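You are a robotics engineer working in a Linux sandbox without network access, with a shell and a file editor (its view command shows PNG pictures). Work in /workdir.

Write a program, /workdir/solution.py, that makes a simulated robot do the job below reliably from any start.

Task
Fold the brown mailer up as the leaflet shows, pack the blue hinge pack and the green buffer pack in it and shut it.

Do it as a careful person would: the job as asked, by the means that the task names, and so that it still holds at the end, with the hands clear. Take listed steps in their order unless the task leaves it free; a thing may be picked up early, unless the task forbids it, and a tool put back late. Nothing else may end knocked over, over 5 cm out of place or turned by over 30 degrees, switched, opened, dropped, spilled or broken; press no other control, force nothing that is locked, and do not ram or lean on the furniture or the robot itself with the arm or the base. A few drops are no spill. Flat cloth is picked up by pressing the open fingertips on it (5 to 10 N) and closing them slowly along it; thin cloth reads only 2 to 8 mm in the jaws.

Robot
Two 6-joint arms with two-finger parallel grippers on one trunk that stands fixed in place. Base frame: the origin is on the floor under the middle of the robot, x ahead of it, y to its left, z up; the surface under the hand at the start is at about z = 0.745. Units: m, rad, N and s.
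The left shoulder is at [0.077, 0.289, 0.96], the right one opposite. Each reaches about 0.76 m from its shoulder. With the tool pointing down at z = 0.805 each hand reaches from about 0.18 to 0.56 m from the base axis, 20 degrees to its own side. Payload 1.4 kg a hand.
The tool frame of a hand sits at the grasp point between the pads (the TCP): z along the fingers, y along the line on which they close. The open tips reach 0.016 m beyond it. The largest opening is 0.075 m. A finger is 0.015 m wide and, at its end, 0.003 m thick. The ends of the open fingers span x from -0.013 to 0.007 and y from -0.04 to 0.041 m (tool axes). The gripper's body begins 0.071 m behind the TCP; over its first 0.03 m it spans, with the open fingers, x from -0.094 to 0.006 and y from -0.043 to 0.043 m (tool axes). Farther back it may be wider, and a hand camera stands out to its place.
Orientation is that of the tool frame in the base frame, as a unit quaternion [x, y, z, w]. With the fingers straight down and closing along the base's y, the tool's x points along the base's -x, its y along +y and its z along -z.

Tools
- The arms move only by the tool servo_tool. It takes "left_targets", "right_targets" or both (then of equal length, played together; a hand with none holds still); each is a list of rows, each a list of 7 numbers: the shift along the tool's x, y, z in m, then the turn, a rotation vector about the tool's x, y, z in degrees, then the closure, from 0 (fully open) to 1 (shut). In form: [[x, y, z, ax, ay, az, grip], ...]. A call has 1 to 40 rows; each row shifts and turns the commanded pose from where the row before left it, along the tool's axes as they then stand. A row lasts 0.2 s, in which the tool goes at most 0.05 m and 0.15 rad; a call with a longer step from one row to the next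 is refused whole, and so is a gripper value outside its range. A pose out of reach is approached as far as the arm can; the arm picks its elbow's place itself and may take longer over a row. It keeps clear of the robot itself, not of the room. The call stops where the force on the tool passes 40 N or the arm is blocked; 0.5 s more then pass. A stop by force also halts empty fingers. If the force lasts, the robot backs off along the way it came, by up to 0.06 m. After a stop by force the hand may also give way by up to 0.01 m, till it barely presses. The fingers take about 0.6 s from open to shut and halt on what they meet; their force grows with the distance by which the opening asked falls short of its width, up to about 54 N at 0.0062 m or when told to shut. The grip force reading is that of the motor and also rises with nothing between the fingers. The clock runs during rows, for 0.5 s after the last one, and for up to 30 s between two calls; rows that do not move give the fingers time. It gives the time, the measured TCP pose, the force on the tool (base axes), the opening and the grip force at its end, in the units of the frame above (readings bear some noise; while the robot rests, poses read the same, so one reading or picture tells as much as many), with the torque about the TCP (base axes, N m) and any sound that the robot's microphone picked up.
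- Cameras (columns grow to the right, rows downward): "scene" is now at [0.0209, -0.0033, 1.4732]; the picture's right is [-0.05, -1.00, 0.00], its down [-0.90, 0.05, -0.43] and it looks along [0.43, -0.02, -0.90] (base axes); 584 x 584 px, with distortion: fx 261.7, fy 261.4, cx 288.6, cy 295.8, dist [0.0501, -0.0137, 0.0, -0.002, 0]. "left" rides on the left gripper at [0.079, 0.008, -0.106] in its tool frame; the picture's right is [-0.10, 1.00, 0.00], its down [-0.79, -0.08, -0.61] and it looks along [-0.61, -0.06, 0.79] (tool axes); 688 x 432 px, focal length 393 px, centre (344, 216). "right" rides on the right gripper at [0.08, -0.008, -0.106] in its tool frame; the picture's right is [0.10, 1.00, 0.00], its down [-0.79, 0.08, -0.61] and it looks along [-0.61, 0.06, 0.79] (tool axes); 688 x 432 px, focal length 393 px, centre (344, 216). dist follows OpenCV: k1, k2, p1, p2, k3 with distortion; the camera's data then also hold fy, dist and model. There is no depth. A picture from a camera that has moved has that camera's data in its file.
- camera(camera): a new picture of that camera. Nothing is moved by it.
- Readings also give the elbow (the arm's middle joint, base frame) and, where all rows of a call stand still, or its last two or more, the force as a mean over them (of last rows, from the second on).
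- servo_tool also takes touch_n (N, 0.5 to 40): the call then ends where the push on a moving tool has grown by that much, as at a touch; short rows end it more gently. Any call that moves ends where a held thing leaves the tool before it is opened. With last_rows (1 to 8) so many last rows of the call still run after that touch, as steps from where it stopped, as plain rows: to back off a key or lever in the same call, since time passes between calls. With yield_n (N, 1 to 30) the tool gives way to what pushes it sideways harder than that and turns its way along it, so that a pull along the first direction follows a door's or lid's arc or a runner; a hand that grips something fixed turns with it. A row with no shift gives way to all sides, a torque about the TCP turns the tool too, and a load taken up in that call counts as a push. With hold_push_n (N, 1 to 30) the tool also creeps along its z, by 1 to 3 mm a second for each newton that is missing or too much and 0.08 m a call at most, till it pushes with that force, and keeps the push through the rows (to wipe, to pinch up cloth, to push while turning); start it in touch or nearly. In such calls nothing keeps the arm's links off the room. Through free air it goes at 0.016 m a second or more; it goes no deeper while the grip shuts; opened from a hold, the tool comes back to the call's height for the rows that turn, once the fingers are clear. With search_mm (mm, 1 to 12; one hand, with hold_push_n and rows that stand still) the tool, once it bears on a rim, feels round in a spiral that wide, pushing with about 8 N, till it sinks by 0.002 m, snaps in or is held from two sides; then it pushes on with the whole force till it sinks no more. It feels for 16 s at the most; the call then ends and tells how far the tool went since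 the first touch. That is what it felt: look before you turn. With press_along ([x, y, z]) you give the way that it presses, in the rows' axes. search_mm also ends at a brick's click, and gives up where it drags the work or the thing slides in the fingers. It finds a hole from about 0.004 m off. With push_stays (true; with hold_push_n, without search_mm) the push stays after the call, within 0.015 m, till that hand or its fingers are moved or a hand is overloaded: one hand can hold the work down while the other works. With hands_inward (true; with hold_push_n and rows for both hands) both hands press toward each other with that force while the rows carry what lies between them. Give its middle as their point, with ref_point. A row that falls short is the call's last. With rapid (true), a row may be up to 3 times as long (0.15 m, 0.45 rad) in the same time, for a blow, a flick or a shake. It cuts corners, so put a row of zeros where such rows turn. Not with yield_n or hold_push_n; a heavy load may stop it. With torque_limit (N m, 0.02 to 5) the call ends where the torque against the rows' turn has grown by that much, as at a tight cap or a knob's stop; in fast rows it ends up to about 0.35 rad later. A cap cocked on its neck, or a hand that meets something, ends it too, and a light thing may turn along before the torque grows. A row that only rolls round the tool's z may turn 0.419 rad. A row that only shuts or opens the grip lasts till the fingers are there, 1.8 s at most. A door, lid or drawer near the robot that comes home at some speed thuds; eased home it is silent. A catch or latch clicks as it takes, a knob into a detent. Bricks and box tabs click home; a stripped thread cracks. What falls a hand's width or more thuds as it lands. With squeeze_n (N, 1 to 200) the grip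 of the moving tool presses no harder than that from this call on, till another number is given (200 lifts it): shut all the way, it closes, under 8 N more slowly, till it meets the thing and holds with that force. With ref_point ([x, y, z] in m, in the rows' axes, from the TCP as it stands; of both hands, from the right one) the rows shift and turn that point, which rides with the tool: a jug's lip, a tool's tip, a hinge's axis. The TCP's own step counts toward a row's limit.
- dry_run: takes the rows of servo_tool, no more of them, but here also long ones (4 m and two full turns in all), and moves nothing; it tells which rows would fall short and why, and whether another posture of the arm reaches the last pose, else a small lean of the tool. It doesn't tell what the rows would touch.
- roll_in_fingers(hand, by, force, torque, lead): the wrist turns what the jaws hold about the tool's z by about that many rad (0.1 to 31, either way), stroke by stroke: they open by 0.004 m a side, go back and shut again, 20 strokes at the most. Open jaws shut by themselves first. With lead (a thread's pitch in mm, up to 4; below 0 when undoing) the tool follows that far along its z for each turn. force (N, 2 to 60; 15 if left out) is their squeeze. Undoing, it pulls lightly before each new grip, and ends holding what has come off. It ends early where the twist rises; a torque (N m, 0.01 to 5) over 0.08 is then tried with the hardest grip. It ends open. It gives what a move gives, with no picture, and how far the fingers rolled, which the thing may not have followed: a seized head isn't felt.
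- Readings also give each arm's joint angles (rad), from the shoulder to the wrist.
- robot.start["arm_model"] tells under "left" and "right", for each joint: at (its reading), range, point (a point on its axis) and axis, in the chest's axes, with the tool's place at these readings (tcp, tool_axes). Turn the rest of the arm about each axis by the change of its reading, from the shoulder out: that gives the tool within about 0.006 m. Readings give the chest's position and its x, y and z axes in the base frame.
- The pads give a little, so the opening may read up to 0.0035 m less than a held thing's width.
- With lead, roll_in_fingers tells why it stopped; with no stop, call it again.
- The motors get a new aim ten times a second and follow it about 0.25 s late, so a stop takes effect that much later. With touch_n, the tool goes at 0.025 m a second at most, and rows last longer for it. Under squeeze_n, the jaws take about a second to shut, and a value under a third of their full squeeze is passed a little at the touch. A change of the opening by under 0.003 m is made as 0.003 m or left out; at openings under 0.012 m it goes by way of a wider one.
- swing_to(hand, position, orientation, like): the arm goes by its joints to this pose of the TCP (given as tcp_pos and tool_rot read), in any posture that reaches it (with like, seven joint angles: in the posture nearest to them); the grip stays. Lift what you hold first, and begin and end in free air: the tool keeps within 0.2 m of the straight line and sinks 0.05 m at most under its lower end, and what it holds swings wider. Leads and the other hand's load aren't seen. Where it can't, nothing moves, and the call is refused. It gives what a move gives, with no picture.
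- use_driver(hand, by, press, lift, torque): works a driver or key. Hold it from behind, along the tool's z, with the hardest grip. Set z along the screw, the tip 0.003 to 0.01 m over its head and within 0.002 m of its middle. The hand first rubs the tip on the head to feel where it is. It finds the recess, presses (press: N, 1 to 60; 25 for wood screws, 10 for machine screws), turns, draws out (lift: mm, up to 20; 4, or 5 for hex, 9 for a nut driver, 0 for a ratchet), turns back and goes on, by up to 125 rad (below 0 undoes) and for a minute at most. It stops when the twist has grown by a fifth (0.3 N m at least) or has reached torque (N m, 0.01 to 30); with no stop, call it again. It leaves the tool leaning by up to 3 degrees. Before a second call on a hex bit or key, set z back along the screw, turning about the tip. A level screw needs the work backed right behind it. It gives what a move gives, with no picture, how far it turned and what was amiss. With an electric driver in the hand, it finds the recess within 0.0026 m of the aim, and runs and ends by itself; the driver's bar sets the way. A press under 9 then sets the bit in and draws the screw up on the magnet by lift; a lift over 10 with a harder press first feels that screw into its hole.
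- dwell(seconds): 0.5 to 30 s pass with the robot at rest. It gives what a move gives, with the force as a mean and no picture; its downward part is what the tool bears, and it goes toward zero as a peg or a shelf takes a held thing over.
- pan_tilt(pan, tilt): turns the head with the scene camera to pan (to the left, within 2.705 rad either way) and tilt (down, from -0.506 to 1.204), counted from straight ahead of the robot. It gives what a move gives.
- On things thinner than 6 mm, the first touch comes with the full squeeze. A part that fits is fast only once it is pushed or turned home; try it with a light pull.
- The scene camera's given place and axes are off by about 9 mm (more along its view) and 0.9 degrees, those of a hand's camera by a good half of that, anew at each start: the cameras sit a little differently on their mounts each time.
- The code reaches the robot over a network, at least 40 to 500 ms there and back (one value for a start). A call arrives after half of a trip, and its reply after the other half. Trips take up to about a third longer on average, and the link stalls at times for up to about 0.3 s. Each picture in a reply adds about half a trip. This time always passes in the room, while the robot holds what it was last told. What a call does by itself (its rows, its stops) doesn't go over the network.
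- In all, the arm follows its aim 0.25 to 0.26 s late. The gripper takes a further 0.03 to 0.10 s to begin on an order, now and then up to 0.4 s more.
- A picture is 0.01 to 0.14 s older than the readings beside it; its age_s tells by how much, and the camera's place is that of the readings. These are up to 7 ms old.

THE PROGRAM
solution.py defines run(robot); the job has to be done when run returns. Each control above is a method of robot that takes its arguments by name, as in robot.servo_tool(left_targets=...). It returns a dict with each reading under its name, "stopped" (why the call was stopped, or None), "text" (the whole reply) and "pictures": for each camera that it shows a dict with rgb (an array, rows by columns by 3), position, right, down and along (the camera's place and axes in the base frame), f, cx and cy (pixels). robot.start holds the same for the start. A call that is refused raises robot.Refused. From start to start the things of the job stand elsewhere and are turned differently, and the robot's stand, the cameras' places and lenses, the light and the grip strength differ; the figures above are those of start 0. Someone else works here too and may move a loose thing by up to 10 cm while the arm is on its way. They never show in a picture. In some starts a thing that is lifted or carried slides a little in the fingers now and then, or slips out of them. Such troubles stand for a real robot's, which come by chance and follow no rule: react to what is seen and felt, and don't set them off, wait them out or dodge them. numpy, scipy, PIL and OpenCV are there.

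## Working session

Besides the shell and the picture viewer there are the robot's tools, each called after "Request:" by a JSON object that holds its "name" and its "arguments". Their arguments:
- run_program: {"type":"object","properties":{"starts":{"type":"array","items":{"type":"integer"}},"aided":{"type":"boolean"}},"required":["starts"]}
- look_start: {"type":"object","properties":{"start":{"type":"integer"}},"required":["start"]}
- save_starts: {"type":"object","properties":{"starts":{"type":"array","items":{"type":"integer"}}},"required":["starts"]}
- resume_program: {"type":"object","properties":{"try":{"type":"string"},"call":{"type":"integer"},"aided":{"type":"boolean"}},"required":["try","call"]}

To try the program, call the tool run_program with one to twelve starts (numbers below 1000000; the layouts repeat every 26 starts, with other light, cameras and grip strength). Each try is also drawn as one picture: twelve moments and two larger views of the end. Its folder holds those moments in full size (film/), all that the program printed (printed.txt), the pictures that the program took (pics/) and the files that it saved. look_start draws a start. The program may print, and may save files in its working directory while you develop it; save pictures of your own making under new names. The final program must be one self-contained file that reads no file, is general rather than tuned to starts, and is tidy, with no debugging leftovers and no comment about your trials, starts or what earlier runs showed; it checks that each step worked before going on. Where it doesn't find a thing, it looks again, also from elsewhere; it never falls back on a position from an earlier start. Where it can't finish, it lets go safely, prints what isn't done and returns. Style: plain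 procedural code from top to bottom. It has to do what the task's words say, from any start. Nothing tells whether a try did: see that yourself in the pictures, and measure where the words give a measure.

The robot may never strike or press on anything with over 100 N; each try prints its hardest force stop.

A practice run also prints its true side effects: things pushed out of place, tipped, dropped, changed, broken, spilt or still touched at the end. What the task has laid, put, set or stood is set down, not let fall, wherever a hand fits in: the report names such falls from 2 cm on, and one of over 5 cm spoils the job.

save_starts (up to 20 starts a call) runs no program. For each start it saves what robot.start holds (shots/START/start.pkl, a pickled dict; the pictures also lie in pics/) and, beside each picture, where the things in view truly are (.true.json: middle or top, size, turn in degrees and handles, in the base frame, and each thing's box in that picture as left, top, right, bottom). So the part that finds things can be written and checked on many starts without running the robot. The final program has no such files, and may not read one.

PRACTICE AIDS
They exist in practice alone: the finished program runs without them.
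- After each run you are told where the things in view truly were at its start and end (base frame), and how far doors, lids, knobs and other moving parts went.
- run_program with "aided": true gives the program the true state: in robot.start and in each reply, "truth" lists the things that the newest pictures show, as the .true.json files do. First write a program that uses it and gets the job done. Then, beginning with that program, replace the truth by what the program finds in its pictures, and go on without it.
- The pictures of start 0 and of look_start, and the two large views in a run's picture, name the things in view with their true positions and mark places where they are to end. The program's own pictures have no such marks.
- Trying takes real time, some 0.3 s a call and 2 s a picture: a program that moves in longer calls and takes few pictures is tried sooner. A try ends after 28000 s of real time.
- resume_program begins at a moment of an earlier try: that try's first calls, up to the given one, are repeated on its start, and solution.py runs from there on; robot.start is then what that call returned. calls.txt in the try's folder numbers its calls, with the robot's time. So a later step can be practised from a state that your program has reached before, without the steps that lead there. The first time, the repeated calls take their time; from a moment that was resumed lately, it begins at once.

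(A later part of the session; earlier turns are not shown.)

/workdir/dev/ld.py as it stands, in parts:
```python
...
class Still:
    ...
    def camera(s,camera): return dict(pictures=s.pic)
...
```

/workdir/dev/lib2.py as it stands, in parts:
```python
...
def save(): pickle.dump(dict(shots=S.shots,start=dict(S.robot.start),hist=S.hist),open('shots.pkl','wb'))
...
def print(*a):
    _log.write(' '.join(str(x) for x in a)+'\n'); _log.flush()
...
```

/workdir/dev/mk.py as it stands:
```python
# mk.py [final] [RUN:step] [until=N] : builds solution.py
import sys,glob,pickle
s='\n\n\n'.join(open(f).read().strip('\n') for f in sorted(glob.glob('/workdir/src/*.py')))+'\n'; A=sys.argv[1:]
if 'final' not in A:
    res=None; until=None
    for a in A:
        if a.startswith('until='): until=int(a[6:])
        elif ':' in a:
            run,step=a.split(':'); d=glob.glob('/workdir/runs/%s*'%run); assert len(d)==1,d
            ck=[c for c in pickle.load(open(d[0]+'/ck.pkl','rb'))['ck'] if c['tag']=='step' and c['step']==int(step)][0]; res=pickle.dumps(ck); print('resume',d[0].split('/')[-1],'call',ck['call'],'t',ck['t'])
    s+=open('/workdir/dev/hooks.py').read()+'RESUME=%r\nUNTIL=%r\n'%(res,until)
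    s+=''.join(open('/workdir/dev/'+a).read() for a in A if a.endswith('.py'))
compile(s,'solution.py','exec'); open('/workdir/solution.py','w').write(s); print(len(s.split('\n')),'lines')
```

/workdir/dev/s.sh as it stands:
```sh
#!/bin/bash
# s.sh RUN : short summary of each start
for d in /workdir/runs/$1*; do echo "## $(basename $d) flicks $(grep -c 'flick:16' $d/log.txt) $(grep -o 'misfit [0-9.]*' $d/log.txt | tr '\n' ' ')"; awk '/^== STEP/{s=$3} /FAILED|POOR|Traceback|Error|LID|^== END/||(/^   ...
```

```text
truly, parts that move: brown mailer left front ear turns from 90 (shut) to 0 (open) degrees: -0 at the start, -3.2 to 124.5 on the way, 89.6 at the end; brown mailer left outer wall turns from 90 (shut) to 0 (open) degrees: 0 at the start, -0.1 to 94.3 on the way, 89.6 at the end; brown mailer left wall top turns from 90 (shut) to 0 (open) degrees: 0 at the start, -0.3 to 89.1 on the way, 85.8 at the end; brown mailer left inner wall turns from 90 (shut) to 0 (open) degrees: 0 at the start, 0 to 113 on the way, 93.6 at the end; brown mailer front wall turns from 90 (shut) to 0 (open) degrees: 0 at the start, 0 to 136.9 on the way, 89.2 at the end; brown mailer left back ear turns from 90 (shut) to 0 (open) degrees: 0 at the start, -13 to 126.9 on the way, 89.6 at the end; brown mailer back wall turns from 90 (shut) to 0 (open) degrees: -0 at the start, -0 to 142 on the way, 91.1 at the end; brown mailer right front ear turns from 90 (shut) to 0 (open) degrees: -0 at the start, -3.2 to 154.5 on the way, 89.6 at the end

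start 219: the program ran to its end; ended at 1208 s after 449 calls; force stops 0; side effects: none; picture: runs/086_start219/film.png
truly, at the start (base frame, m): brown mailer middle [0.375, 0.025, 0.746], turned -90.0 degrees; blue hinge pack middle [0.356, 0.391, 0.755], turned -23.0 degrees; brown mailer inside top [0.379, 0.025, 0.748], turned -90.0 degrees; green buffer pack middle [0.392, -0.323, 0.754], turned -87.0 degrees; brown mailer left front ear middle [0.276, 0.16, 0.746], turned to -0.0 degrees (shut 90.0, open 0.0); brown mailer left outer wall middle [0.375, 0.167, 0.746], turned to 0.0 degrees (shut 90.0, open 0.0); brown mailer left wall top middle [0.375, 0.205, 0.746], turned to 0.0 degrees (shut 90.0, open 0.0); brown mailer front wall middle [0.275, 0.025, 0.746], turned to 0.0 degrees (shut 90.0, open 0.0); brown mailer left inner wall middle [0.375, 0.242, 0.746], turned to 0.0 degrees (shut 90.0, open 0.0); brown mailer right front ear middle [0.276, -0.11, 0.746], turned to -0.0 degrees (shut 90.0, open 0.0); brown mailer left back ear middle [0.474, 0.16, 0.746], turned to 0.0 degrees (shut 90.0, open 0.0); brown mailer right outer wall middle [0.375, -0.117, 0.746], turned to 0.0 degrees (shut 90.0, open 0.0); brown mailer back wall middle [0.476, 0.025, 0.746], turned to -0.0 degrees (shut 90.0, open 0.0); brown mailer right wall top middle [0.375, -0.155, 0.746], turned to 0.0 degrees (shut 90.0, open 0.0); brown mailer right inner wall middle [0.375, -0.192, 0.746], turned to 0.0 degrees (shut 90.0, open 0.0); brown mailer right back ear middle [0.474, -0.11, 0.746], turned to 0.0 degrees (shut 90.0, open 0.0)
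truly, at the end (base frame, m): brown mailer right wall top middle [0.427, -0.102, 0.815], turned to 85.3 degrees (shut 90.0, open 0.0); brown mailer left wall top middle [0.425, 0.108, 0.814], turned to 90.5 degrees (shut 90.0, open 0.0); brown mailer right outer wall middle [0.427, -0.105, 0.781], turned to 89.6 degrees (shut 90.0, open 0.0); brown mailer left outer wall middle [0.425, 0.112, 0.781], turned to 89.6 degrees (shut 90.0, open 0.0); brown mailer right inner wall middle [0.427, -0.098, 0.782], turned to 94.0 degrees (shut 90.0, open 0.0); brown mailer left inner wall middle [0.425, 0.105, 0.781], turned to 88.9 degrees (shut 90.0, open 0.0); brown mailer left lid wing middle [0.425, 0.101, 0.787], turned to 89.1 degrees (shut 90.0, open 0.0); brown mailer right lid wing middle [0.427, -0.093, 0.787], turned to 91.6 degrees (shut 90.0, open 0.0); brown mailer front wall middle [0.359, 0.003, 0.78], turned to 89.2 degrees (shut 90.0, open 0.0); brown mailer lid middle [0.427, 0.003, 0.812], turned to 90.9 degrees (shut 90.0, open 0.0)
truly, parts that move: brown mailer left front ear turns from 90 (shut) to 0 (open) degrees: -0 at the start, -2.9 to 153.8 on the way, 89.6 at the end; brown mailer left outer wall turns from 90 (shut) to 0 (open) degrees: 0 at the start, 0 to 90.4 on the way, 89.6 at the end; brown mailer left wall top turns from 90 (shut) to 0 (open) degrees: 0 at the start, 0 to 99.2 on the way, 90.5 at the end; brown mailer front wall turns from 90 (shut) to 0 (open) degrees: 0 at the start, 0 to 136.7 on the way, 89.2 at the end; brown mailer left inner wall turns from 90 (shut) to 0 (open) degrees: 0 at the start, 0 to 107.3 on the way, 88.9 at the end; brown mailer right front ear turns from 90 (shut) to 0 (open) degrees: -0 at the start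, -2.9 to 123.1 on the way, 89.6 at the end; brown mailer left back ear turns from 90 (shut) to 0 (open) degrees: 0 at the start, -1 to 154.1 on the way, 89.6 at the end; brown mailer right outer wall turns from 90 (shut) to 0 (open) degrees: 0 at the start, 0 to 94.9 on the way, 89.6 at the end

start 220: the program ran to its end; ended at 1385 s after 467 calls; force stops 0; side effects: none; picture: runs/086_start220/film.png
truly, at the start (base frame, m): brown mailer middle [0.325, 0.125, 0.746], turned -90.0 degrees; blue hinge pack middle [0.307, 0.475, 0.755], turned 52.0 degrees; brown mailer inside top [0.329, 0.125, 0.748], turned -90.0 degrees; green buffer pack middle [0.338, -0.23, 0.754], turned -95.0 degrees; brown mailer left outer wall middle [0.325, 0.267, 0.746], turned to 0.0 degrees (shut 90.0, open 0.0); brown mailer right wall top middle [0.325, -0.055, 0.746], turned to 0.0 degrees (shut 90.0, open 0.0); brown mailer right outer wall middle [0.325, -0.017, 0.746], turned to 0.0 degrees (shut 90.0, open 0.0); brown mailer right front ear middle [0.226, -0.01, 0.746], turned to -0.0 degrees (shut 90.0, open 0.0); brown mailer left wall top middle [0.325, 0.305, 0.746], turned to 0.0 degrees (shut 90.0, open 0.0); brown mailer right inner wall middle [0.325, -0.092, 0.746], turned to 0.0 degrees (shut 90.0, open 0.0); brown mailer left front ear middle [0.226, 0.26, 0.746], turned to -0.0 degrees (shut 90.0, open 0.0); brown mailer left inner wall middle [0.325, 0.342, 0.746], turned to 0.0 degrees (shut 90.0, open 0.0); brown mailer left back ear middle [0.424, 0.26, 0.746], turned to 0.0 degrees (shut 90.0, open 0.0); brown mailer front wall middle [0.225, 0.125, 0.746], turned to 0.0 degrees (shut 90.0, open 0.0); brown mailer right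 back ear middle [0.424, -0.01, 0.746], turned to 0.0 degrees (shut 90.0, open 0.0); brown mailer back wall middle [0.426, 0.125, 0.746], turned to -0.0 degrees (shut 90.0, open 0.0)
truly, at the end (base frame, m): brown mailer left wall top middle [0.417, 0.109, 0.814], turned to 90.6 degrees (shut 90.0, open 0.0); brown mailer right wall top middle [0.418, -0.101, 0.815], turned to 88.3 degrees (shut 90.0, open 0.0); brown mailer left outer wall middle [0.417, 0.113, 0.781], turned to 89.6 degrees (shut 90.0, open 0.0); brown mailer right outer wall middle [0.418, -0.104, 0.781], turned to 89.6 degrees (shut 90.0, open 0.0); brown mailer left inner wall middle [0.417, 0.106, 0.781], turned to 88.8 degrees (shut 90.0, open 0.0); brown mailer left lid wing middle [0.417, 0.101, 0.787], turned to 90.7 degrees (shut 90.0, open 0.0); brown mailer right inner wall middle [0.418, -0.097, 0.781], turned to 91.1 degrees (shut 90.0, open 0.0); brown mailer right lid wing middle [0.418, -0.091, 0.787], turned to 94.0 degrees (shut 90.0, open 0.0); brown mailer front wall middle [0.35, 0.004, 0.78], turned to 89.2 degrees (shut 90.0, open 0.0); brown mailer lid middle [0.418, 0.004, 0.812], turned to 90.9 degrees (shut 90.0, open 0.0)
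truly, parts that move: brown mailer left outer wall turns from 90 (shut) to 0 (open) degrees: 0 at the start, 0 to 90.4 on the way, 89.6 at the end; brown mailer right wall top turns from 90 (shut) to 0 (open) degrees: 0 at the start, -0.2 to 90.4 on the way, 88.3 at the end; brown mailer right outer wall turns from 90 (shut) to 0 (open) degrees: 0 at the start, 0 to 95.6 on the way, 89.6 at the end; brown mailer right front ear turns from 90 (shut) to 0 (open) degrees: -0 at the start, -3.9 to 124.6 on the way, 89.6 at the end; brown mailer left wall top turns from 90 (shut) to 0 (open) degrees: 0 at the start, 0 to 94.2 on the way, 90.6 at the end; brown mailer right inner wall turns from 90 (shut) to 0 (open) degrees: 0 at the start, 0 to 113.7 on the way, 91.1 at the end; brown mailer left front ear turns from 90 (shut) to 0 (open) degrees: -0 at the start, -3.9 to 154.2 on the way, 89.6 at the end; brown mailer left inner wall turns from 90 (shut) to 0 (open) degrees: 0 at the start, 0 to 106.6 on the way, 88.8 at the end

start 221: the program ran to its end; ended at 1722 s after 643 calls; force stops 1, the hardest at 42 N; side effects: none; picture: runs/086_start221/film.png
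truly, at the start (base frame, m): brown mailer middle [0.425, 0.125, 0.746], turned -90.0 degrees; blue hinge pack middle [0.457, 0.447, 0.755], turned -93.0 degrees; brown mailer inside top [0.429, 0.125, 0.748], turned -90.0 degrees; green buffer pack middle [0.494, -0.211, 0.754], turned -84.0 degrees; brown mailer left inner wall middle [0.425, 0.342, 0.746], turned to 0.0 degrees (shut 90.0, open 0.0); brown mailer right inner wall middle [0.425, -0.092, 0.746], turned to 0.0 degrees (shut 90.0, open 0.0); brown mailer left wall top middle [0.425, 0.305, 0.746], turned to 0.0 degrees (shut 90.0, open 0.0); brown mailer left front ear middle [0.326, 0.26, 0.746], turned to -0.0 degrees (shut 90.0, open 0.0); brown mailer right wall top middle [0.425, -0.055, 0.746], turned to 0.0 degrees (shut 90.0, open 0.0); brown mailer left outer wall middle [0.425, 0.267, 0.746], turned to 0.0 degrees (shut 90.0, open 0.0); brown mailer right front ear middle [0.326, -0.01, 0.746], turned to -0.0 degrees (shut 90.0, open 0.0)
truly, at the end (base frame, m): brown mailer middle [0.363, 0.004, 0.746], turned -113.0 degrees; blue hinge pack middle [0.384, 0.038, 0.758], turned -112.0 degrees; brown mailer inside top [0.367, 0.003, 0.748], turned -113.0 degrees; green buffer pack middle [0.356, -0.034, 0.757], turned -112.0 degrees; brown mailer right lid wing middle [0.358, -0.097, 0.877], turned to 93.8 degrees (shut 90.0, open 0.0); brown mailer right wall top middle [0.322, -0.092, 0.815], turned to 87.4 degrees (shut 90.0, open 0.0); brown mailer right outer wall middle [0.321, -0.095, 0.781], turned to 89.6 degrees (shut 90.0, open 0.0); brown mailer right inner wall middle [0.323, -0.089, 0.781], turned to 92.0 degrees (shut 90.0, open 0.0); brown mailer right front ear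 middle [0.288, -0.078, 0.78], turned to 89.6 degrees (shut 90.0, open 0.0); brown mailer left wall top middle [0.404, 0.101, 0.814], turned to 94.2 degrees (shut 90.0, open 0.0); brown mailer left lid wing middle [0.437, 0.087, 0.877], turned to 73.5 degrees (shut 90.0, open 0.0); brown mailer left outer wall middle [0.406, 0.104, 0.781], turned to 89.6 degrees (shut 90.0, open 0.0); brown mailer left inner wall middle [0.403, 0.098, 0.78], turned to 85.2 degrees (shut 90.0, open 0.0); brown mailer tuck flap middle [0.383, -0.004, 0.944], turned to 81.5 degrees (shut 90.0, open 0.0); brown mailer lid middle [0.418, -0.019, 0.879], turned to 7.4 degrees (shut 90.0, open 0.0); brown mailer front wall middle [0.302, 0.031, 0.78], turned to 89.4 degrees (shut 90.0, open 0.0)
truly, parts that move: brown mailer left inner wall turns from 90 (shut) to 0 (open) degrees: 0 at the start, 0 to 108.1 on the way, 85.2 at the end; brown mailer right inner wall turns from 90 (shut) to 0 (open) degrees: 0 at the start, 0 to 109.6 on the way, 92 at the end; brown mailer left wall top turns from 90 (shut) to 0 (open) degrees: 0 at the start, 0 to 95.2 on the way, 94.2 at the end; brown mailer left front ear turns from 90 (shut) to 0 (open) degrees: -0 at the start, -4.9 to 151.5 on the way, 89.6 at the end; brown mailer right wall top turns from 90 (shut) to 0 (open) degrees: 0 at the start, -0.2 to 90.7 on the way, 87.4 at the end; brown mailer left outer wall turns from 90 (shut) to 0 (open) degrees: 0 at the start, -0.1 to 90.4 on the way, 89.6 at the end; brown mailer right front ear turns from 90 (shut) to 0 (open) degrees: -0 at the start, -4.9 to 121.3 on the way, 89.6 at the end; brown mailer left back ear turns from 90 (shut) to 0 (open) degrees: 0 at the start, -1.1 to 155.7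 on the way, 89.6 at the end
Not done, because the lid has not stayed shut: shutting the lid
```

View /workdir/runs/086_start212/film.png

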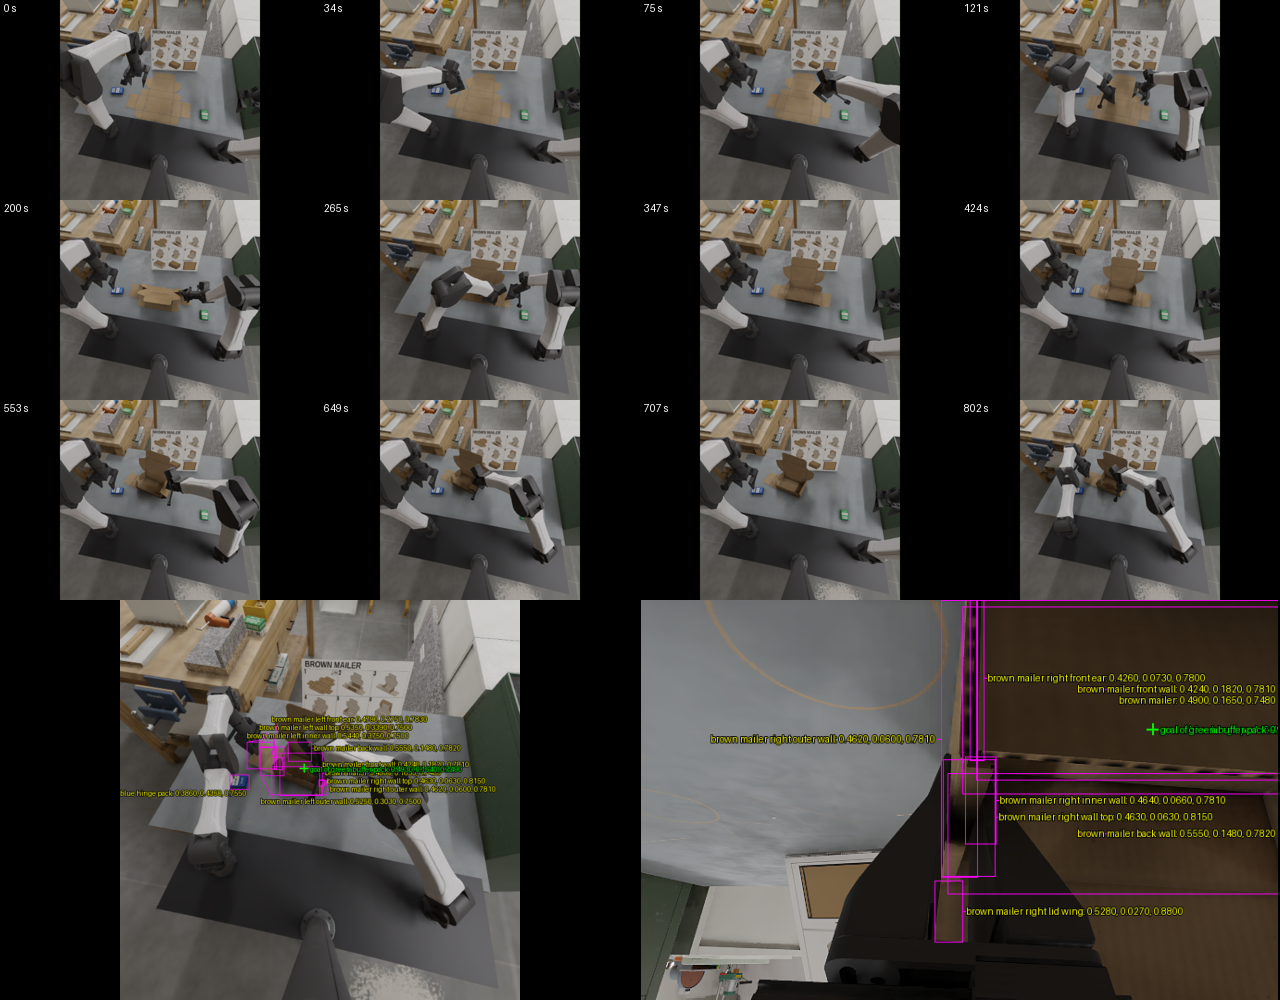

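```bash
cd /workdir; ls runs/086_start212 runs/086_start212/pics | tr '\n' ' '; echo; sed -n 225,326p runs/086_start212/calls.txt | cut -c1-170 | awk 'NR<6 || /stop/'
```

```text
runs/086_start212: calls.txt film film.png pics printed.txt solution.py  runs/086_start212/pics: 000_left.json 000_left.png 000_right.json 000_right.png 000_scene.json 000_scene.png 009_scene.json 009_scene.png 011_left.json 011_left.png 014_left.json 014_left.png 016_left.json 016_left.png 019_left.json 019_left.png 021_left.json 021_left.png 023_left.json 023_left.png 026_left.json 026_left.png 028_left.json 028_left.png 031_left.json 031_left.png 033_left.json 033_left.png 038_right.json 038_right.png 041_right.json 041_right.png 044_right.json 044_right.png 047_right.json 047_right.png 049_right.json 049_right.png 051_right.json 051_right.png 054_right.json 054_right.png 056_right.json 056_right.png 059_right.json 059_right.png 061_right.json 061_right.png 065_scene.json 065_scene.png 070_scene.json 070_scene.png 079_scene.json 079_scene.png 104_scene.json 104_scene.png 131_scene.json 131_scene.png 132_scene.json 132_scene.png 146_scene.json 146_scene.png 147_scene.json 147_scene.png 168_scene.json 168_scene.png 170_left.json 170_left.png 173_scene.json 173_scene.png 193_scene.json 193_scene.png 195_right.json 195_right.png 198_scene.json 198_scene.png 264_scene.json 264_scene.png 273_scene.json 273_scene.png 311_scene.json 311_scene.png 318_scene.json 318_scene.png 319_scene.json 319_scene.png 
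225 566.4 s servo_tool
226 571.5 s servo_tool
227 572.4 s swing_to
228 572.5 s camera
229 573.7 s servo_tool
```

View /workdir/runs/086_start221/film.png

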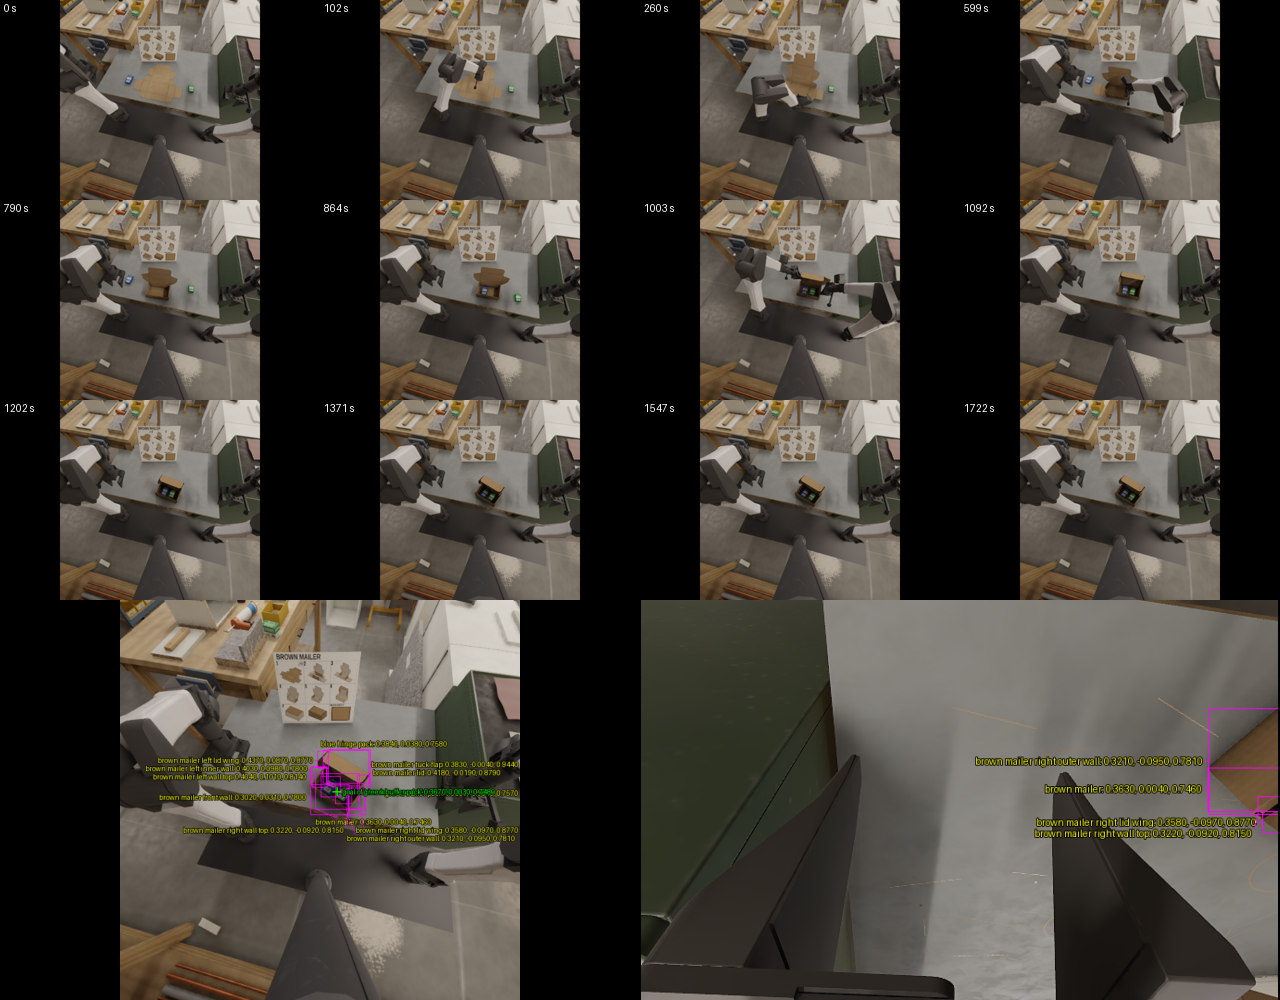

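```bash
cd /workdir && python3 dev/mk.py
```

```text
1722 lines
```

Request:
{"name": "run_program", "arguments": {"starts": [212,221], "aided": true}}

```text
start 212: the program ran to its end; ended at 1212 s after 469 calls; force stops 0; side effects: none; picture: runs/087_start212/film.png
truly, at the start (base frame, m): brown mailer middle [0.325, 0.075, 0.746], turned -90.0 degrees; blue hinge pack middle [0.386, 0.435, 0.755], turned -170.0 degrees; brown mailer inside top [0.329, 0.075, 0.748], turned -90.0 degrees; green buffer pack middle [0.31, -0.275, 0.754], turned -87.0 degrees; brown mailer left outer wall middle [0.325, 0.217, 0.746], turned to 0.0 degrees (shut 90.0, open 0.0); brown mailer left wall top middle [0.325, 0.255, 0.746], turned to 0.0 degrees (shut 90.0, open 0.0); brown mailer left inner wall middle [0.325, 0.292, 0.746], turned to 0.0 degrees (shut 90.0, open 0.0); brown mailer left back ear middle [0.424, 0.21, 0.746], turned to 0.0 degrees (shut 90.0, open 0.0); brown mailer left front ear middle [0.226, 0.21, 0.746], turned to -0.0 degrees (shut 90.0, open 0.0); brown mailer back wall middle [0.426, 0.075, 0.746], turned to -0.0 degrees (shut 90.0, open 0.0); brown mailer front wall middle [0.225, 0.075, 0.746], turned to 0.0 degrees (shut 90.0, open 0.0); brown mailer left lid wing middle [0.526, 0.198, 0.746], turned to 0.0 degrees (shut 90.0, open 0.0); brown mailer lid middle [0.524, 0.075, 0.746], turned to 0.0 degrees (shut 90.0, open 0.0); brown mailer right inner wall middle [0.325, -0.142, 0.746], turned to 0.0 degrees (shut 90.0, open 0.0); brown mailer right outer wall middle [0.325, -0.067, 0.746], turned to 0.0 degrees (shut 90.0, open 0.0); brown mailer right back ear middle [0.424, -0.06, 0.746], turned to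 0.0 degrees (shut 90.0, open 0.0)
truly, at the end (base frame, m): brown mailer left wall top middle [0.425, 0.103, 0.815], turned to 89.6 degrees (shut 90.0, open 0.0); brown mailer right wall top middle [0.427, -0.108, 0.815], turned to 87.0 degrees (shut 90.0, open 0.0); brown mailer left outer wall middle [0.425, 0.106, 0.781], turned to 89.6 degrees (shut 90.0, open 0.0); brown mailer left inner wall middle [0.425, 0.099, 0.781], turned to 89.8 degrees (shut 90.0, open 0.0); brown mailer right outer wall middle [0.427, -0.111, 0.781], turned to 89.6 degrees (shut 90.0, open 0.0); brown mailer left lid wing middle [0.425, 0.094, 0.787], turned to 91.9 degrees (shut 90.0, open 0.0); brown mailer right inner wall middle [0.427, -0.104, 0.781], turned to 92.4 degrees (shut 90.0, open 0.0); brown mailer right lid wing middle [0.427, -0.1, 0.787], turned to 89.1 degrees (shut 90.0, open 0.0); brown mailer front wall middle [0.359, -0.003, 0.78], turned to 89.2 degrees (shut 90.0, open 0.0); brown mailer lid middle [0.426, -0.002, 0.812], turned to 90.9 degrees (shut 90.0, open 0.0)
truly, parts that move: brown mailer left outer wall turns from 90 (shut) to 0 (open) degrees: 0 at the start, 0 to 90.4 on the way, 89.6 at the end; brown mailer left wall top turns from 90 (shut) to 0 (open) degrees: 0 at the start, 0 to 96.9 on the way, 89.6 at the end; brown mailer left inner wall turns from 90 (shut) to 0 (open) degrees: 0 at the start, 0 to 111.7 on the way, 89.8 at the end; brown mailer left back ear turns from 90 (shut) to 0 (open) degrees: 0 at the start, -1.2 to 156.1 on the way, 89.6 at the end; brown mailer left front ear turns from 90 (shut) to 0 (open) degrees: -0 at the start, -3 to 154.1 on the way, 89.6 at the end; brown mailer back wall turns from 90 (shut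) to 0 (open) degrees: -0 at the start, -0 to 142.9 on the way, 91.1 at the end; brown mailer front wall turns from 90 (shut) to 0 (open) degrees: 0 at the start, 0 to 136.7 on the way, 89.2 at the end; brown mailer left lid wing turns from 90 (shut) to 0 (open) degrees: 0 at the start, 0 to 155 on the way, 91.9 at the end

start 221: the program ran to its end; ended at 1293 s after 496 calls; force stops 0; side effects: none; picture: runs/087_start221/film.png
truly, at the start (base frame, m): brown mailer middle [0.425, 0.125, 0.746], turned -90.0 degrees; blue hinge pack middle [0.457, 0.447, 0.755], turned -93.0 degrees; brown mailer inside top [0.429, 0.125, 0.748], turned -90.0 degrees; green buffer pack middle [0.494, -0.211, 0.754], turned -84.0 degrees; brown mailer left inner wall middle [0.425, 0.342, 0.746], turned to 0.0 degrees (shut 90.0, open 0.0); brown mailer right inner wall middle [0.425, -0.092, 0.746], turned to 0.0 degrees (shut 90.0, open 0.0); brown mailer left wall top middle [0.425, 0.305, 0.746], turned to 0.0 degrees (shut 90.0, open 0.0); brown mailer left front ear middle [0.326, 0.26, 0.746], turned to -0.0 degrees (shut 90.0, open 0.0); brown mailer right wall top middle [0.425, -0.055, 0.746], turned to 0.0 degrees (shut 90.0, open 0.0); brown mailer left outer wall middle [0.425, 0.267, 0.746], turned to 0.0 degrees (shut 90.0, open 0.0); brown mailer right front ear middle [0.326, -0.01, 0.746], turned to -0.0 degrees (shut 90.0, open 0.0)
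truly, at the end (base frame, m): brown mailer right wall top middle [0.404, -0.101, 0.815], turned to 87.4 degrees (shut 90.0, open 0.0); brown mailer right outer wall middle [0.404, -0.104, 0.781], turned to 89.6 degrees (shut 90.0, open 0.0); brown mailer right inner wall middle [0.404, -0.097, 0.781], turned to 92.0 degrees (shut 90.0, open 0.0); brown mailer left wall top middle [0.406, 0.11, 0.814], turned to 93.1 degrees (shut 90.0, open 0.0); brown mailer right lid wing middle [0.404, -0.09, 0.787], turned to 95.0 degrees (shut 90.0, open 0.0); brown mailer left outer wall middle [0.406, 0.113, 0.781], turned to 89.6 degrees (shut 90.0, open 0.0); brown mailer left inner wall middle [0.406, 0.106, 0.781], turned to 86.3 degrees (shut 90.0, open 0.0); brown mailer left lid wing middle [0.405, 0.102, 0.787], turned to 89.1 degrees (shut 90.0, open 0.0); brown mailer front wall middle [0.338, 0.005, 0.78], turned to 89.2 degrees (shut 90.0, open 0.0); brown mailer lid middle [0.405, 0.005, 0.812], turned to 90.9 degrees (shut 90.0, open 0.0)
truly, parts that move: brown mailer left inner wall turns from 90 (shut) to 0 (open) degrees: 0 at the start, 0 to 107.4 on the way, 86.3 at the end; brown mailer right inner wall turns from 90 (shut) to 0 (open) degrees: 0 at the start, 0 to 111.1 on the way, 92 at the end; brown mailer left wall top turns from 90 (shut) to 0 (open) degrees: 0 at the start, 0 to 95.1 on the way, 93.1 at the end; brown mailer left front ear turns from 90 (shut) to 0 (open) degrees: -0 at the start, -4 to 153.2 on the way, 89.6 at the end; brown mailer right wall top turns from 90 (shut) to 0 (open) degrees: 0 at the start, -0.2 to 90.1 on the way, 87.4 at the end; brown mailer left outer wall turns from 90 (shut) to 0 (open) degrees: 0 at the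 start, 0 to 90.4 on the way, 89.6 at the end; brown mailer right front ear turns from 90 (shut) to 0 (open) degrees: -0 at the start, -4 to 120.8 on the way, 89.6 at the end; brown mailer left back ear turns from 90 (shut) to 0 (open) degrees: 0 at the start, -1 to 156.4 on the way, 89.6 at the end
```

```bash
cd /workdir; dev/s.sh 087; grep "== STEP" runs/087_start212/log.txt | sed -n 5,9p; grep "== STEP" runs/087_start221/log.txt | tail -6; echo; awk '{printf "%s:%d%s ", $1,$2,($4=="servo_tool"?"":substr($4,1,3))}' runs/086_start212/calls.txt | tr ' ' '\n' | sed -n 172,325p | tr '\n' ' '; echo; echo; awk '{printf "%s:%d%s ", $1,$2,($4=="servo_tool"?"":substr($4,1,3))}' runs/086_start221/calls.txt | tr ' ' '\n' | sed -n 385,520p | tr '\n' ' '
```

```text
## 087_start212 flicks 3 misfit 0.95 
  [13] 446 LID 41 true 40.5
  [14] 469 LID 91 true 90.9
  [14] == END t=1212 box [ 1 -2  0] 0 B=91 F=89 Lid=91 Tuck=89 lI=90 lO=90 lT=90 lW=92 lbe=90 lfe=90 rI=92 rO=90 rT=87 rW=89 rbe=90 rfe=90
## 087_start221 flicks 4 misfit 1.27 
  [10] 386 FAILED the tuck flap has not stayed bent
  [13] 473 LID 41 true 41.1
  [14] 496 LID 89 true 90.9
  [14] == END t=1293 box [ 0 -1  0] 1 B=91 F=89 Lid=91 Tuck=89 lI=86 lO=90 lT=93 lW=89 lbe=90 lfe=90 rI=92 rO=90 rT=87 rW=95 rbe=90 rfe=90
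== STEP 4 fold_ears right call 141 t=356
== STEP 5 fold_side_wall first call 164 t=422
== STEP 6 fold_side_wall second call 233 t=587
== STEP 7 centre_mailer call 307 t=773
== STEP 8 pack blue hinge pack call 318 t=790
== STEP 9 pack green buffer pack call 335 t=840
== STEP 10 fold_tuck left call 367 t=891
== STEP 11 fold_wing left call 409 t=1008
== STEP 12 fold_wing right call 432 t=1079
== STEP 13 tip_lid right call 455 t=1150
== STEP 14 shut_lid right call 473 t=1209

172:439 173:441dwe 174:442 175:443dwe 176:444 177:447dwe 178:449 179:455 180:456 181:463 182:468dwe 183:472 184:473 185:475 186:478 187:482 188:485 189:489 190:490swi 191:495 192:497 193:500 194:502 195:512dwe 196:517 197:519 198:520swi 199:524 200:525 201:527dwe 202:529 203:530 204:532 205:534dwe 206:535 207:537 208:538 209:540dwe 210:541 211:542 212:543 213:546dwe 214:548 215:550 216:551 217:552dwe 218:553 219:554 220:556 221:558dwe 222:560 223:562 224:563 225:566 226:571 227:572swi 228:572cam 229:573 230:574 231:575 232:576 233:578 234:578 235:580 236:581swi 237:581cam 238:587 239:589 240:595 241:600 242:602 243:607 244:608swi 245:616 246:619 247:621 248:624 249:635dwe 250:639 251:643 252:644swi 253:647 254:648swi 255:649swi 256:650 257:655 258:656swi 259:657swi 260:658 261:660 262:661 263:663dwe 264:664 265:665 266:667 267:670dwe 268:671 269:672 270:674 271:680 272:681swi 273:681cam 274:689 275:693 276:695dwe 277:698 278:705 279:706swi 280:706cam 281:706cam 282:714 283:715 284:716 285:722 286:725 287:734dwe 288:737 289:740 290:743 291:751dwe 292:755 293:761 294:762swi 295:763swi 296:764 297:765 298:766swi 299:767swi 300:768 301:770 302:771 303:772swi 304:773swi 305:774 306:777 307:778swi 308:779swi 309:780 310:783 311:784swi 312:785swi 313:786 314:788 315:789swi 316:790swi 317:791 318:793 319:794swi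 320:795swi 321:796 322:799 323:799swi 324:800swi 325:802 

385:948swi 386:948cam 387:948cam 388:953 389:955 390:956 391:962 392:963 393:969 394:978dwe 395:980 396:981 397:982 398:987 399:990 400:992 401:1003dwe 402:1005 403:1007 404:1012 405:1013swi 406:1016 407:1019 408:1020swi 409:1020cam 410:1020cam 411:1025 412:1026 413:1028 414:1034 415:1035 416:1041 417:1050dwe 418:1052 419:1053 420:1055 421:1059 422:1062 423:1064 424:1075dwe 425:1077 426:1078 427:1084 428:1085swi 429:1087 430:1091 431:1092swi 432:1092cam 433:1092cam 434:1097 435:1098 436:1100 437:1107 438:1113 439:1124dwe 440:1127 441:1132 442:1133swi 443:1136 444:1139 445:1140swi 446:1140cam 447:1145 448:1145cam 449:1150 450:1151swi 451:1152 452:1152 453:1153 454:1154 455:1154cam 456:1159 457:1161 458:1162 459:1169 460:1175 461:1186dwe 462:1188 463:1193 464:1194swi 465:1197 466:1200 467:1201swi 468:1201cam 469:1206 470:1207cam 471:1211 472:1212swi 473:1213 474:1214 475:1215 476:1216 477:1216cam 478:1221 479:1222 480:1224 481:1230 482:1235 483:1246dwe 484:1248 485:1253 486:1254swi 487:1257 488:1261 489:1261swi 490:1262cam 491:1267 492:1267cam 493:1273 494:1274swi 495:1274cam 496:1279 497:1280 498:1282 499:1289 500:1292 501:1295 502:1297 503:1300 504:1301 505:1302swi 506:1303swi 507:1305 508:1311 509:1336dwe 510:1339 511:1340 512:1345 513:1346swi 514:1349 515:1353 516:1353swi 517:1353cam 518:1359 519:1359cam 520:1365 
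```

```bash
cd /workdir && awk '/== STEP 5/{on=1} /== STEP 6/{on=0} on' runs/087_start212/log.txt | grep -v -E "^ +TRUE" | sed 's/\[ */[/g; s/  */ /g' | cut -c1-150
```

```text
== STEP 5 fold_side_wall first call 164 t=422
165 SURVEY survey_side:4 at 409 85 0.2 moved 0 0 q=0.86 miss=0 extra=8 F=79 B=71 Lid=1 lfe=70 lbe=72 rfe=70 rbe=73 rO=-0 rT=1 rI=1 
166 t=428 l bear_on:2 [-3 42 13] e [-3 0 -1] 0 F [-1 0 1] op 52 | box [1 0 0] -0 
167 t=430 l bear_on:3 [-6 43 2] e [-6 1 -1] 1 F [0 0 16] op 52 | box [1 0 0] -0 
168 t=435 r flick:11 [-1 237 16] e [-1 -1 -1] 0 F [0 0 1] op 30 | box [1 0 0] -0 
169 t=436 r flick:12 [-1 238 5] e [-1 0 -1] 0 F [0 -1 7] op 29 | box [1 0 0] -0 
170 t=438 r flick:14 [-1 232 4] e [-1 24 -1] 5 F [-2 -5 5] op 30 | box [1 0 0] -0 
172 t=441 r flick:16 [0 220 53] e [0 25 -3] 5 F [-1 -6 1] op 30 | box [1 0 0] -0 rI=13 rO=7 rT=14
174 t=444 r flick:21 [0 200 64] e [0 23 -2] 5 F [0 -4 4] op 30 | box [1 0 0] -0 rI=20 rO=0 rT=38
175 wait 2 | box [1 0 0] -0 
176 t=448 r flick:23 [0 260 80] e [0 1 0] 0 F [0 -1 -2] op 30 | box [1 0 0] -0 rI=7 rT=17
177 t=454 r lift_strip:4 [-17 205 27] e [-3 0 -1] 0 F [0 -1 2] op 60 | box [1 0 0] -0 
178 t=456 r lift_strip:6 [-17 205 25] e [-3 0 -4] 1 F [1 -1 -1] op 2 | box [1 0 0] -0 rO=6 rT=21
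179 t=462 r lift_strip:11 [-16 129 103] e [-2 9 -8] 2 F [-3 -4 -4] op 2 | box [1 -1 1] -0 F=73 rI=5 rO=71 rT=16 rbe=82 rfe=83
180 wait 5 | box [1 -1 0] -0 
181 t=472 r lift_strip:13 [-16 184 73] e [-2 -2 -5] 1 F [2 5 -3] op 2 | box [1 -2 1] -0 rI=3 rO=40 rT=9 rbe=74 rfe=70
182 t=472 r lift_strip:14 [-15 188 73] e [-1 2 -6] 1 F [0 0 0] op 30 | box [1 -2 0] -0 rI=5 rO=38 rT=14
183 t=474 r lift_strip:15 [-17 271 87] e [-3 1 -3] 0 F [0 0 2] op 0 | box [1 -2 0] -0 
184 t=477 r stand_up_strip:2 [-16 203 43] e [-2 0 0] 0 F [1 0 -2] op 0 | box [1 -2 0] -0 
185 t=481 r stand_up_strip:4 [-13 90 68] e [1 -1 6] 1 F [-2 -2 1] op 59 | box [1 -2 0] -0 rI=18 rO=95 rT=41 rbe=106 rfe=106
186 t=484 l lift_off:3 [-5 52 133] e [1 1 1] 0 F [-2 1 -1] op 52 | box [1 -1 0] -0 
189 t=494 l clamp_ears:2 [-1 91 97] e [-1 -1 -3] 1 F [0 0 0] op 74 | box [4 4 0] -0 rI=16 rT=39 rbe=102 rfe=102
190 t=496 l clamp_ears:3 [-1 92 72] e [-1 0 -1] 1 F [0 1 8] op 74 | box [4 4 0] -0 
191 t=498 l clamp_ears:4 [-5 99 54] e [-5 7 -14] 5 F [3 2 22] op 24 | box [4 5 1] -0 F=92 lbe=68 lfe=64 rO=90 rT=45 rbe=90 rfe=90
192 t=500 r crease_strip:1 [-10 85 57] e [4 -5 15] 2 F [-4 -4 5] op 48 | box [4 5 0] -0 rI=32 rT=68
193 wait 10 | box [5 5 0] 1 rT=71
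194 t=515 l unclamp_ears:2 [1 200 171] e [1 0 1] 0 F [1 0 1] op 24 | box [4 6 0] 1 B=87 lfe=61
197 t=523 r roll_in_strip:3 [-4 83 28] e [10 -20 14] 5 F [-3 -4 5] op 20 | box [8 17 1] -0 F=86 rI=78 rT=88
198 t=524 r roll_in_strip:7 [-4 83 28] e [10 -20 14] 5 F [-1 -3 4] op 19 | box [8 18 1] -0 
200 t=527 r roll_in_strip:9 [-5 86 39] e [9 -19 11] 5 F [1 2 0] op 15 | box [7 16 6] -0 TILT 3 rI=97 rT=75
201 t=528 r roll_in_strip:10 [-6 91 38] e [8 -13 10] 3 F [2 0 -1] op 15 | box [5 11 5] -0 
202 t=530 r roll_in_strip:11 [-20 103 21] e [-6 -2 6] 2 F [-3 0 26] op 14 | box [-2 5 0] -0 
203 wait 2 | box [-2 5 0] -0 rI=99
204 t=535 r roll_in_strip:13 [-14 97 29] e [6 -5 9] 2 F [2 2 0] op 11 | box [-4 8 1] -0 rI=107 rT=70
205 t=536 r roll_in_strip:16 [-13 102 28] e [1 -3 4] 1 F [-1 -1 -1] op 16 | box [-4 6 1] 1 rI=109
206 t=537 r roll_in_strip:7 [-13 102 28] e [1 -2 4] 1 F [-1 0 -1] op 8 | box [-3 3 2] -0 rI=111
208 t=540 r roll_in_strip:9 [-13 102 29] e [1 -2 1] 1 F [0 1 -1] op 8 | box [-3 3 2] -0 
209 t=541 r roll_in_strip:10 [-13 102 29] e [1 -2 1] 1 F [0 1 -1] op 9 | box [-4 3 2] -0 
210 t=543 r roll_in_strip:11 [-20 106 19] e [-6 2 4] 1 F [-2 0 25] op 9 | box [-4 2 1] 1 rI=101 rT=80
 ! 211 ['heard: click, click']
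211 wait 2 | box [-4 2 1] 1 
212 t=547 r roll_in_strip:13 [-14 102 28] e [6 -4 9] 2 F [2 2 0] op 9 | box [-3 2 1] -0 
213 t=549 r roll_in_strip:16 [-13 104 28] e [1 0 4] 1 F [-1 -1 1] op 16 | box [-4 2 0] -0 
214 t=550 r roll_in_strip:7 [-13 104 28] e [1 0 4] 0 F [-2 0 1] op 9 | box [-4 1 1] -0 
216 t=552 r roll_in_strip:9 [-13 105 29] e [1 0 1] 0 F [0 0 -1] op 9 | box [-3 0 1] -0 
217 t=553 r roll_in_strip:10 [-13 105 29] e [1 1 1] 0 F [0 0 -1] op 9 | box [-3 0 1] -0 
218 t=555 r roll_in_strip:11 [-20 109 19] e [-6 4 3] 2 F [-3 -1 25] op 9 | box [-4 0 1] -0 
219 wait 2 | box [-4 0 1] -0 
220 t=560 r roll_in_strip:13 [-14 105 28] e [7 -4 9] 1 F [3 1 2] op 9 | box [-4 0 1] -0 
221 t=561 r roll_in_strip:16 [-13 106 25] e [1 2 1] 0 F [-1 -1 -1] op 16 | box [-4 -1 0] -0 
222 t=562 r roll_in_strip:17 [-14 105 25] e [0 1 1] 0 F [-2 -1 0] op 24 | box [-4 -1 0] -0 
223 t=564 r lift_off:3 [-24 106 124] e [-1 0 0] 0 F [2 0 -1] op 24 | box [-4 -1 0] -0 
226 SURVEY survey_side:4 at 404 83 0.9 moved -4 -1 q=0.87 miss=7 extra=1 F=88 B=87 Lid=1 lfe=70 lbe=72 
227 t=574 r fold_side_wall:27 [0 102 84] e [0 -1 -1] 0 F [-1 0 1] op 0 | box [0 1 0] -1 
228 t=577 r fold_side_wall:28 [-5 104 67] e [-5 1 -5] 1 F [-1 0 22] op 0 | box [0 1 0] -1 rI=91 rT=90
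229 wait 2 | box [0 1 0] -1 
230 t=582 r fold_side_wall:30 [0 103 130] e [0 0 0] 1 F [0 0 -1] op 0 | box [0 1 0] -1 
233 SURVEY survey_side:4 at 404 83 0.8 moved -0 0 q=0.87 miss=3 extra=1 F=88 B=87 Lid=1 lfe=70 lbe=72 
```

```bash
cd /workdir && for d in runs/083* runs/085* runs/087*; do awk -v d=$(basename $d) '/== STEP/{s=$3} s==5&&/roll_in_strip:3 /{sub(/.*roll_in_strip:3 /,""); gsub(/\[ */,"["); gsub(/  */," "); l=$0} s==5&&/roll_in_strip:7 /{n++} s==5&&/crease_strip/{c=$0; sub(/.*box /,"",c); gsub(/  */," ",c); sub(/\].*/,"]",c)} END{print substr(d,10), "n="n, "pre",c, substr(l,1,95)}' $d/log.txt; done; ls runs/086_start212/film
```

```text
101 n=1 pre [ 1 -4 0] [-5 91 25] e [9 -12 11] 3 F [-3 1 4] op 12 | box [3 -12 0] -0 B=86 lI=104 lT=71
103 n=1 pre [2 5 0] [-8 94 20] e [6 -9 6] 2 F [0 2 4] op 11 | box [1 8 1] 0 B=86 F=86 rI=109 rT=70
104 n=1 pre [ 1 -3 0] [-6 93 24] e [8 -10 10] 3 F [-1 1 5] op 10 | box [1 -12 1] 0 B=86 lI=108 lT=70 lW=-1
105 n=2 pre [ 1 -2 0] [-4 91 24] e [10 -12 10] 4 F [-2 1 4] op 9 | box [4 -14 5] -0 B=86 lI=110
106 n=3 pre [ 3 -5 0] [-5 88 27] e [9 -15 13] 4 F [-2 2 4] op 14 | box [7 -14 1] 0 F=86 lI=102
107 n=1 pre [2 3 0] [-3 87 27] e [11 -16 13] 4 F [-2 -3 5] op 18 | box [5 13 0] -0 B=86 F=86 rI=87 rT=81
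108 n=2 pre [1 6 0] [-5 84 28] e [9 -19 14] 5 F [-2 -3 3] op 18 | box [4 16 1] -0 F=86 rI=84 rT=84
112 n=1 pre [ 2 -6 0] [-5 89 26] e [9 -14 12] 4 F [-1 2 4] op 15 | box [4 -14 0] 0 B=85 lI=98 lT=74
114 n=1 pre [ 2 -6 0] [-3 86 27] e [11 -17 13] 4 F [-2 5 5] op 17 | box [5 -15 1] -0 F=86 lI=91 lT=79
115 n=1 pre [1 4 0] [-4 89 25] e [10 -14 11] 4 F [-2 -2 5] op 13 | box [3 13 0] -0 B=86 rI=102 rT=72 rW=-1
119 n=1 pre [ 2 -5 0] [-4 89 26] e [10 -14 12] 4 F [-1 0 3] op 12 | box [4 -14 0] 1 F=86 lI=105 lT=70
99 n=15 pre [0 1 1] [-8 89 20] e [6 -14 6] 3 F [0 0 2] op 9 | box [6 22 0] -1 B=82 rI=13 rT=157 rbe=101
120 n=2 pre [1 3 0] [-6 88 27] e [8 -15 13] 4 F [-2 0 5] op 13 | box [2 15 0] -0 B=86 rI=102 rT=72
121 n=3 pre [2 6 0] [-5 92 25] e [9 -11 11] 3 F [-2 1 7] op 8 | box [2 14 5] 1 B=86 rI=112 rT=68
122 n=3 pre [2 4 0] [-5 86 28] e [9 -17 14] 5 F [-2 -2 5] op 15 | box [4 16 0] -0 B=86 rI=94 rT=77
123 n=1 pre [1 5 0] [-5 89 26] e [9 -14 12] 4 F [-1 0 4] op 12 | box [3 14 0] -1 F=85 rI=105 rT=71
124 n=1 pre [ 1 -4 0] [-4 91 26] e [10 -12 12] 3 F [-1 0 4] op 12 | box [2 -13 0] -0 F=85 lI=106 lT=70
125 n=3 pre [4 9 0] [-2 84 28] e [12 -19 14] 5 F [-2 -4 4] op 20 | box [7 15 1] 0 F=86 rI=76 rT=89
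126 n=2 pre [ 2 -6 0] [-3 84 28] e [11 -19 14] 6 F [-1 3 4] op 20 | box [6 -16 1] 0 F=86 lI=76 lT=89
127 n=1 pre [ 1 -5 0] [-6 95 21] e [8 -8 7] 2 F [-1 -2 6] op 10 | box [0 -10 2] 0 B=85 lI=110 lW=-1
128 n=1 pre [2 5 0] [-4 84 28] e [10 -19 14] 5 F [-2 -3 4] op 19 | box [5 16 0] -1 F=87 rI=80 rT=86
129 n=2 pre [2 5 0] [-6 83 28] e [8 -20 14] 5 F [-1 -3 3] op 19 | box [4 16 1] -1 B=86 F=86 rI=77 rT=88
130 n=2 pre [ 1 -3 0] [-5 91 24] e [9 -12 10] 3 F [-2 -1 4] op 11 | box [3 -14 1] -0 B=86 lI=107 lT=70
131 n=3 pre [ 1 -3 0] [-6 93 23] e [8 -10 9] 3 F [-2 -2 5] op 9 | box [2 -12 4] -1 B=85 F=85 lI=110
212 n=3 pre [4 5 0] [-4 83 28] e [10 -20 14] 5 F [-3 -4 5] op 20 | box [8 17 1] -0 F=86 rI=78 rT=88
221 n=3 pre [1 8 0] [-4 84 29] e [10 -19 15] 5 F [-1 -4 3] op 19 | box [4 15 1] -1 F=86 rI=79 rT=87
00_0s.png
01_34s.png
02_75s.png
03_121s.png
04_200s.png
05_265s.png
06_347s.png
07_424s.png
08_553s.png
09_649s.png
10_707s.png
11_802s.png
```

```bash
cd /workdir && python3 - <<'E'
from PIL import Image
d='runs/086_start212/'
ims=[Image.open(d+f) for f in ('pics/198_scene.png','film/08_553s.png','pics/264_scene.png')]
print([i.size for i in ims])
out=Image.new('RGB',(1350,450))
for k,i in enumerate(ims):
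    s=i.size[0]/584
    out.paste(i.crop((int(170*s),int(130*s),int(380*s),int(340*s))).resize((450,450),Image.LANCZOS),(450*k,0))
out.save('/tmp/a.png')
E
cat > solution.py <<'E'
def run(robot):
    r=robot.start
    print({k:r[k] for k in r if k.startswith('right_') and 'joint' not in k and 'elbow' not in k})
    robot.camera(camera='right'); robot.camera(camera='scene')
E
```

```text
[(584, 584), (640, 400), (584, 584)]
```

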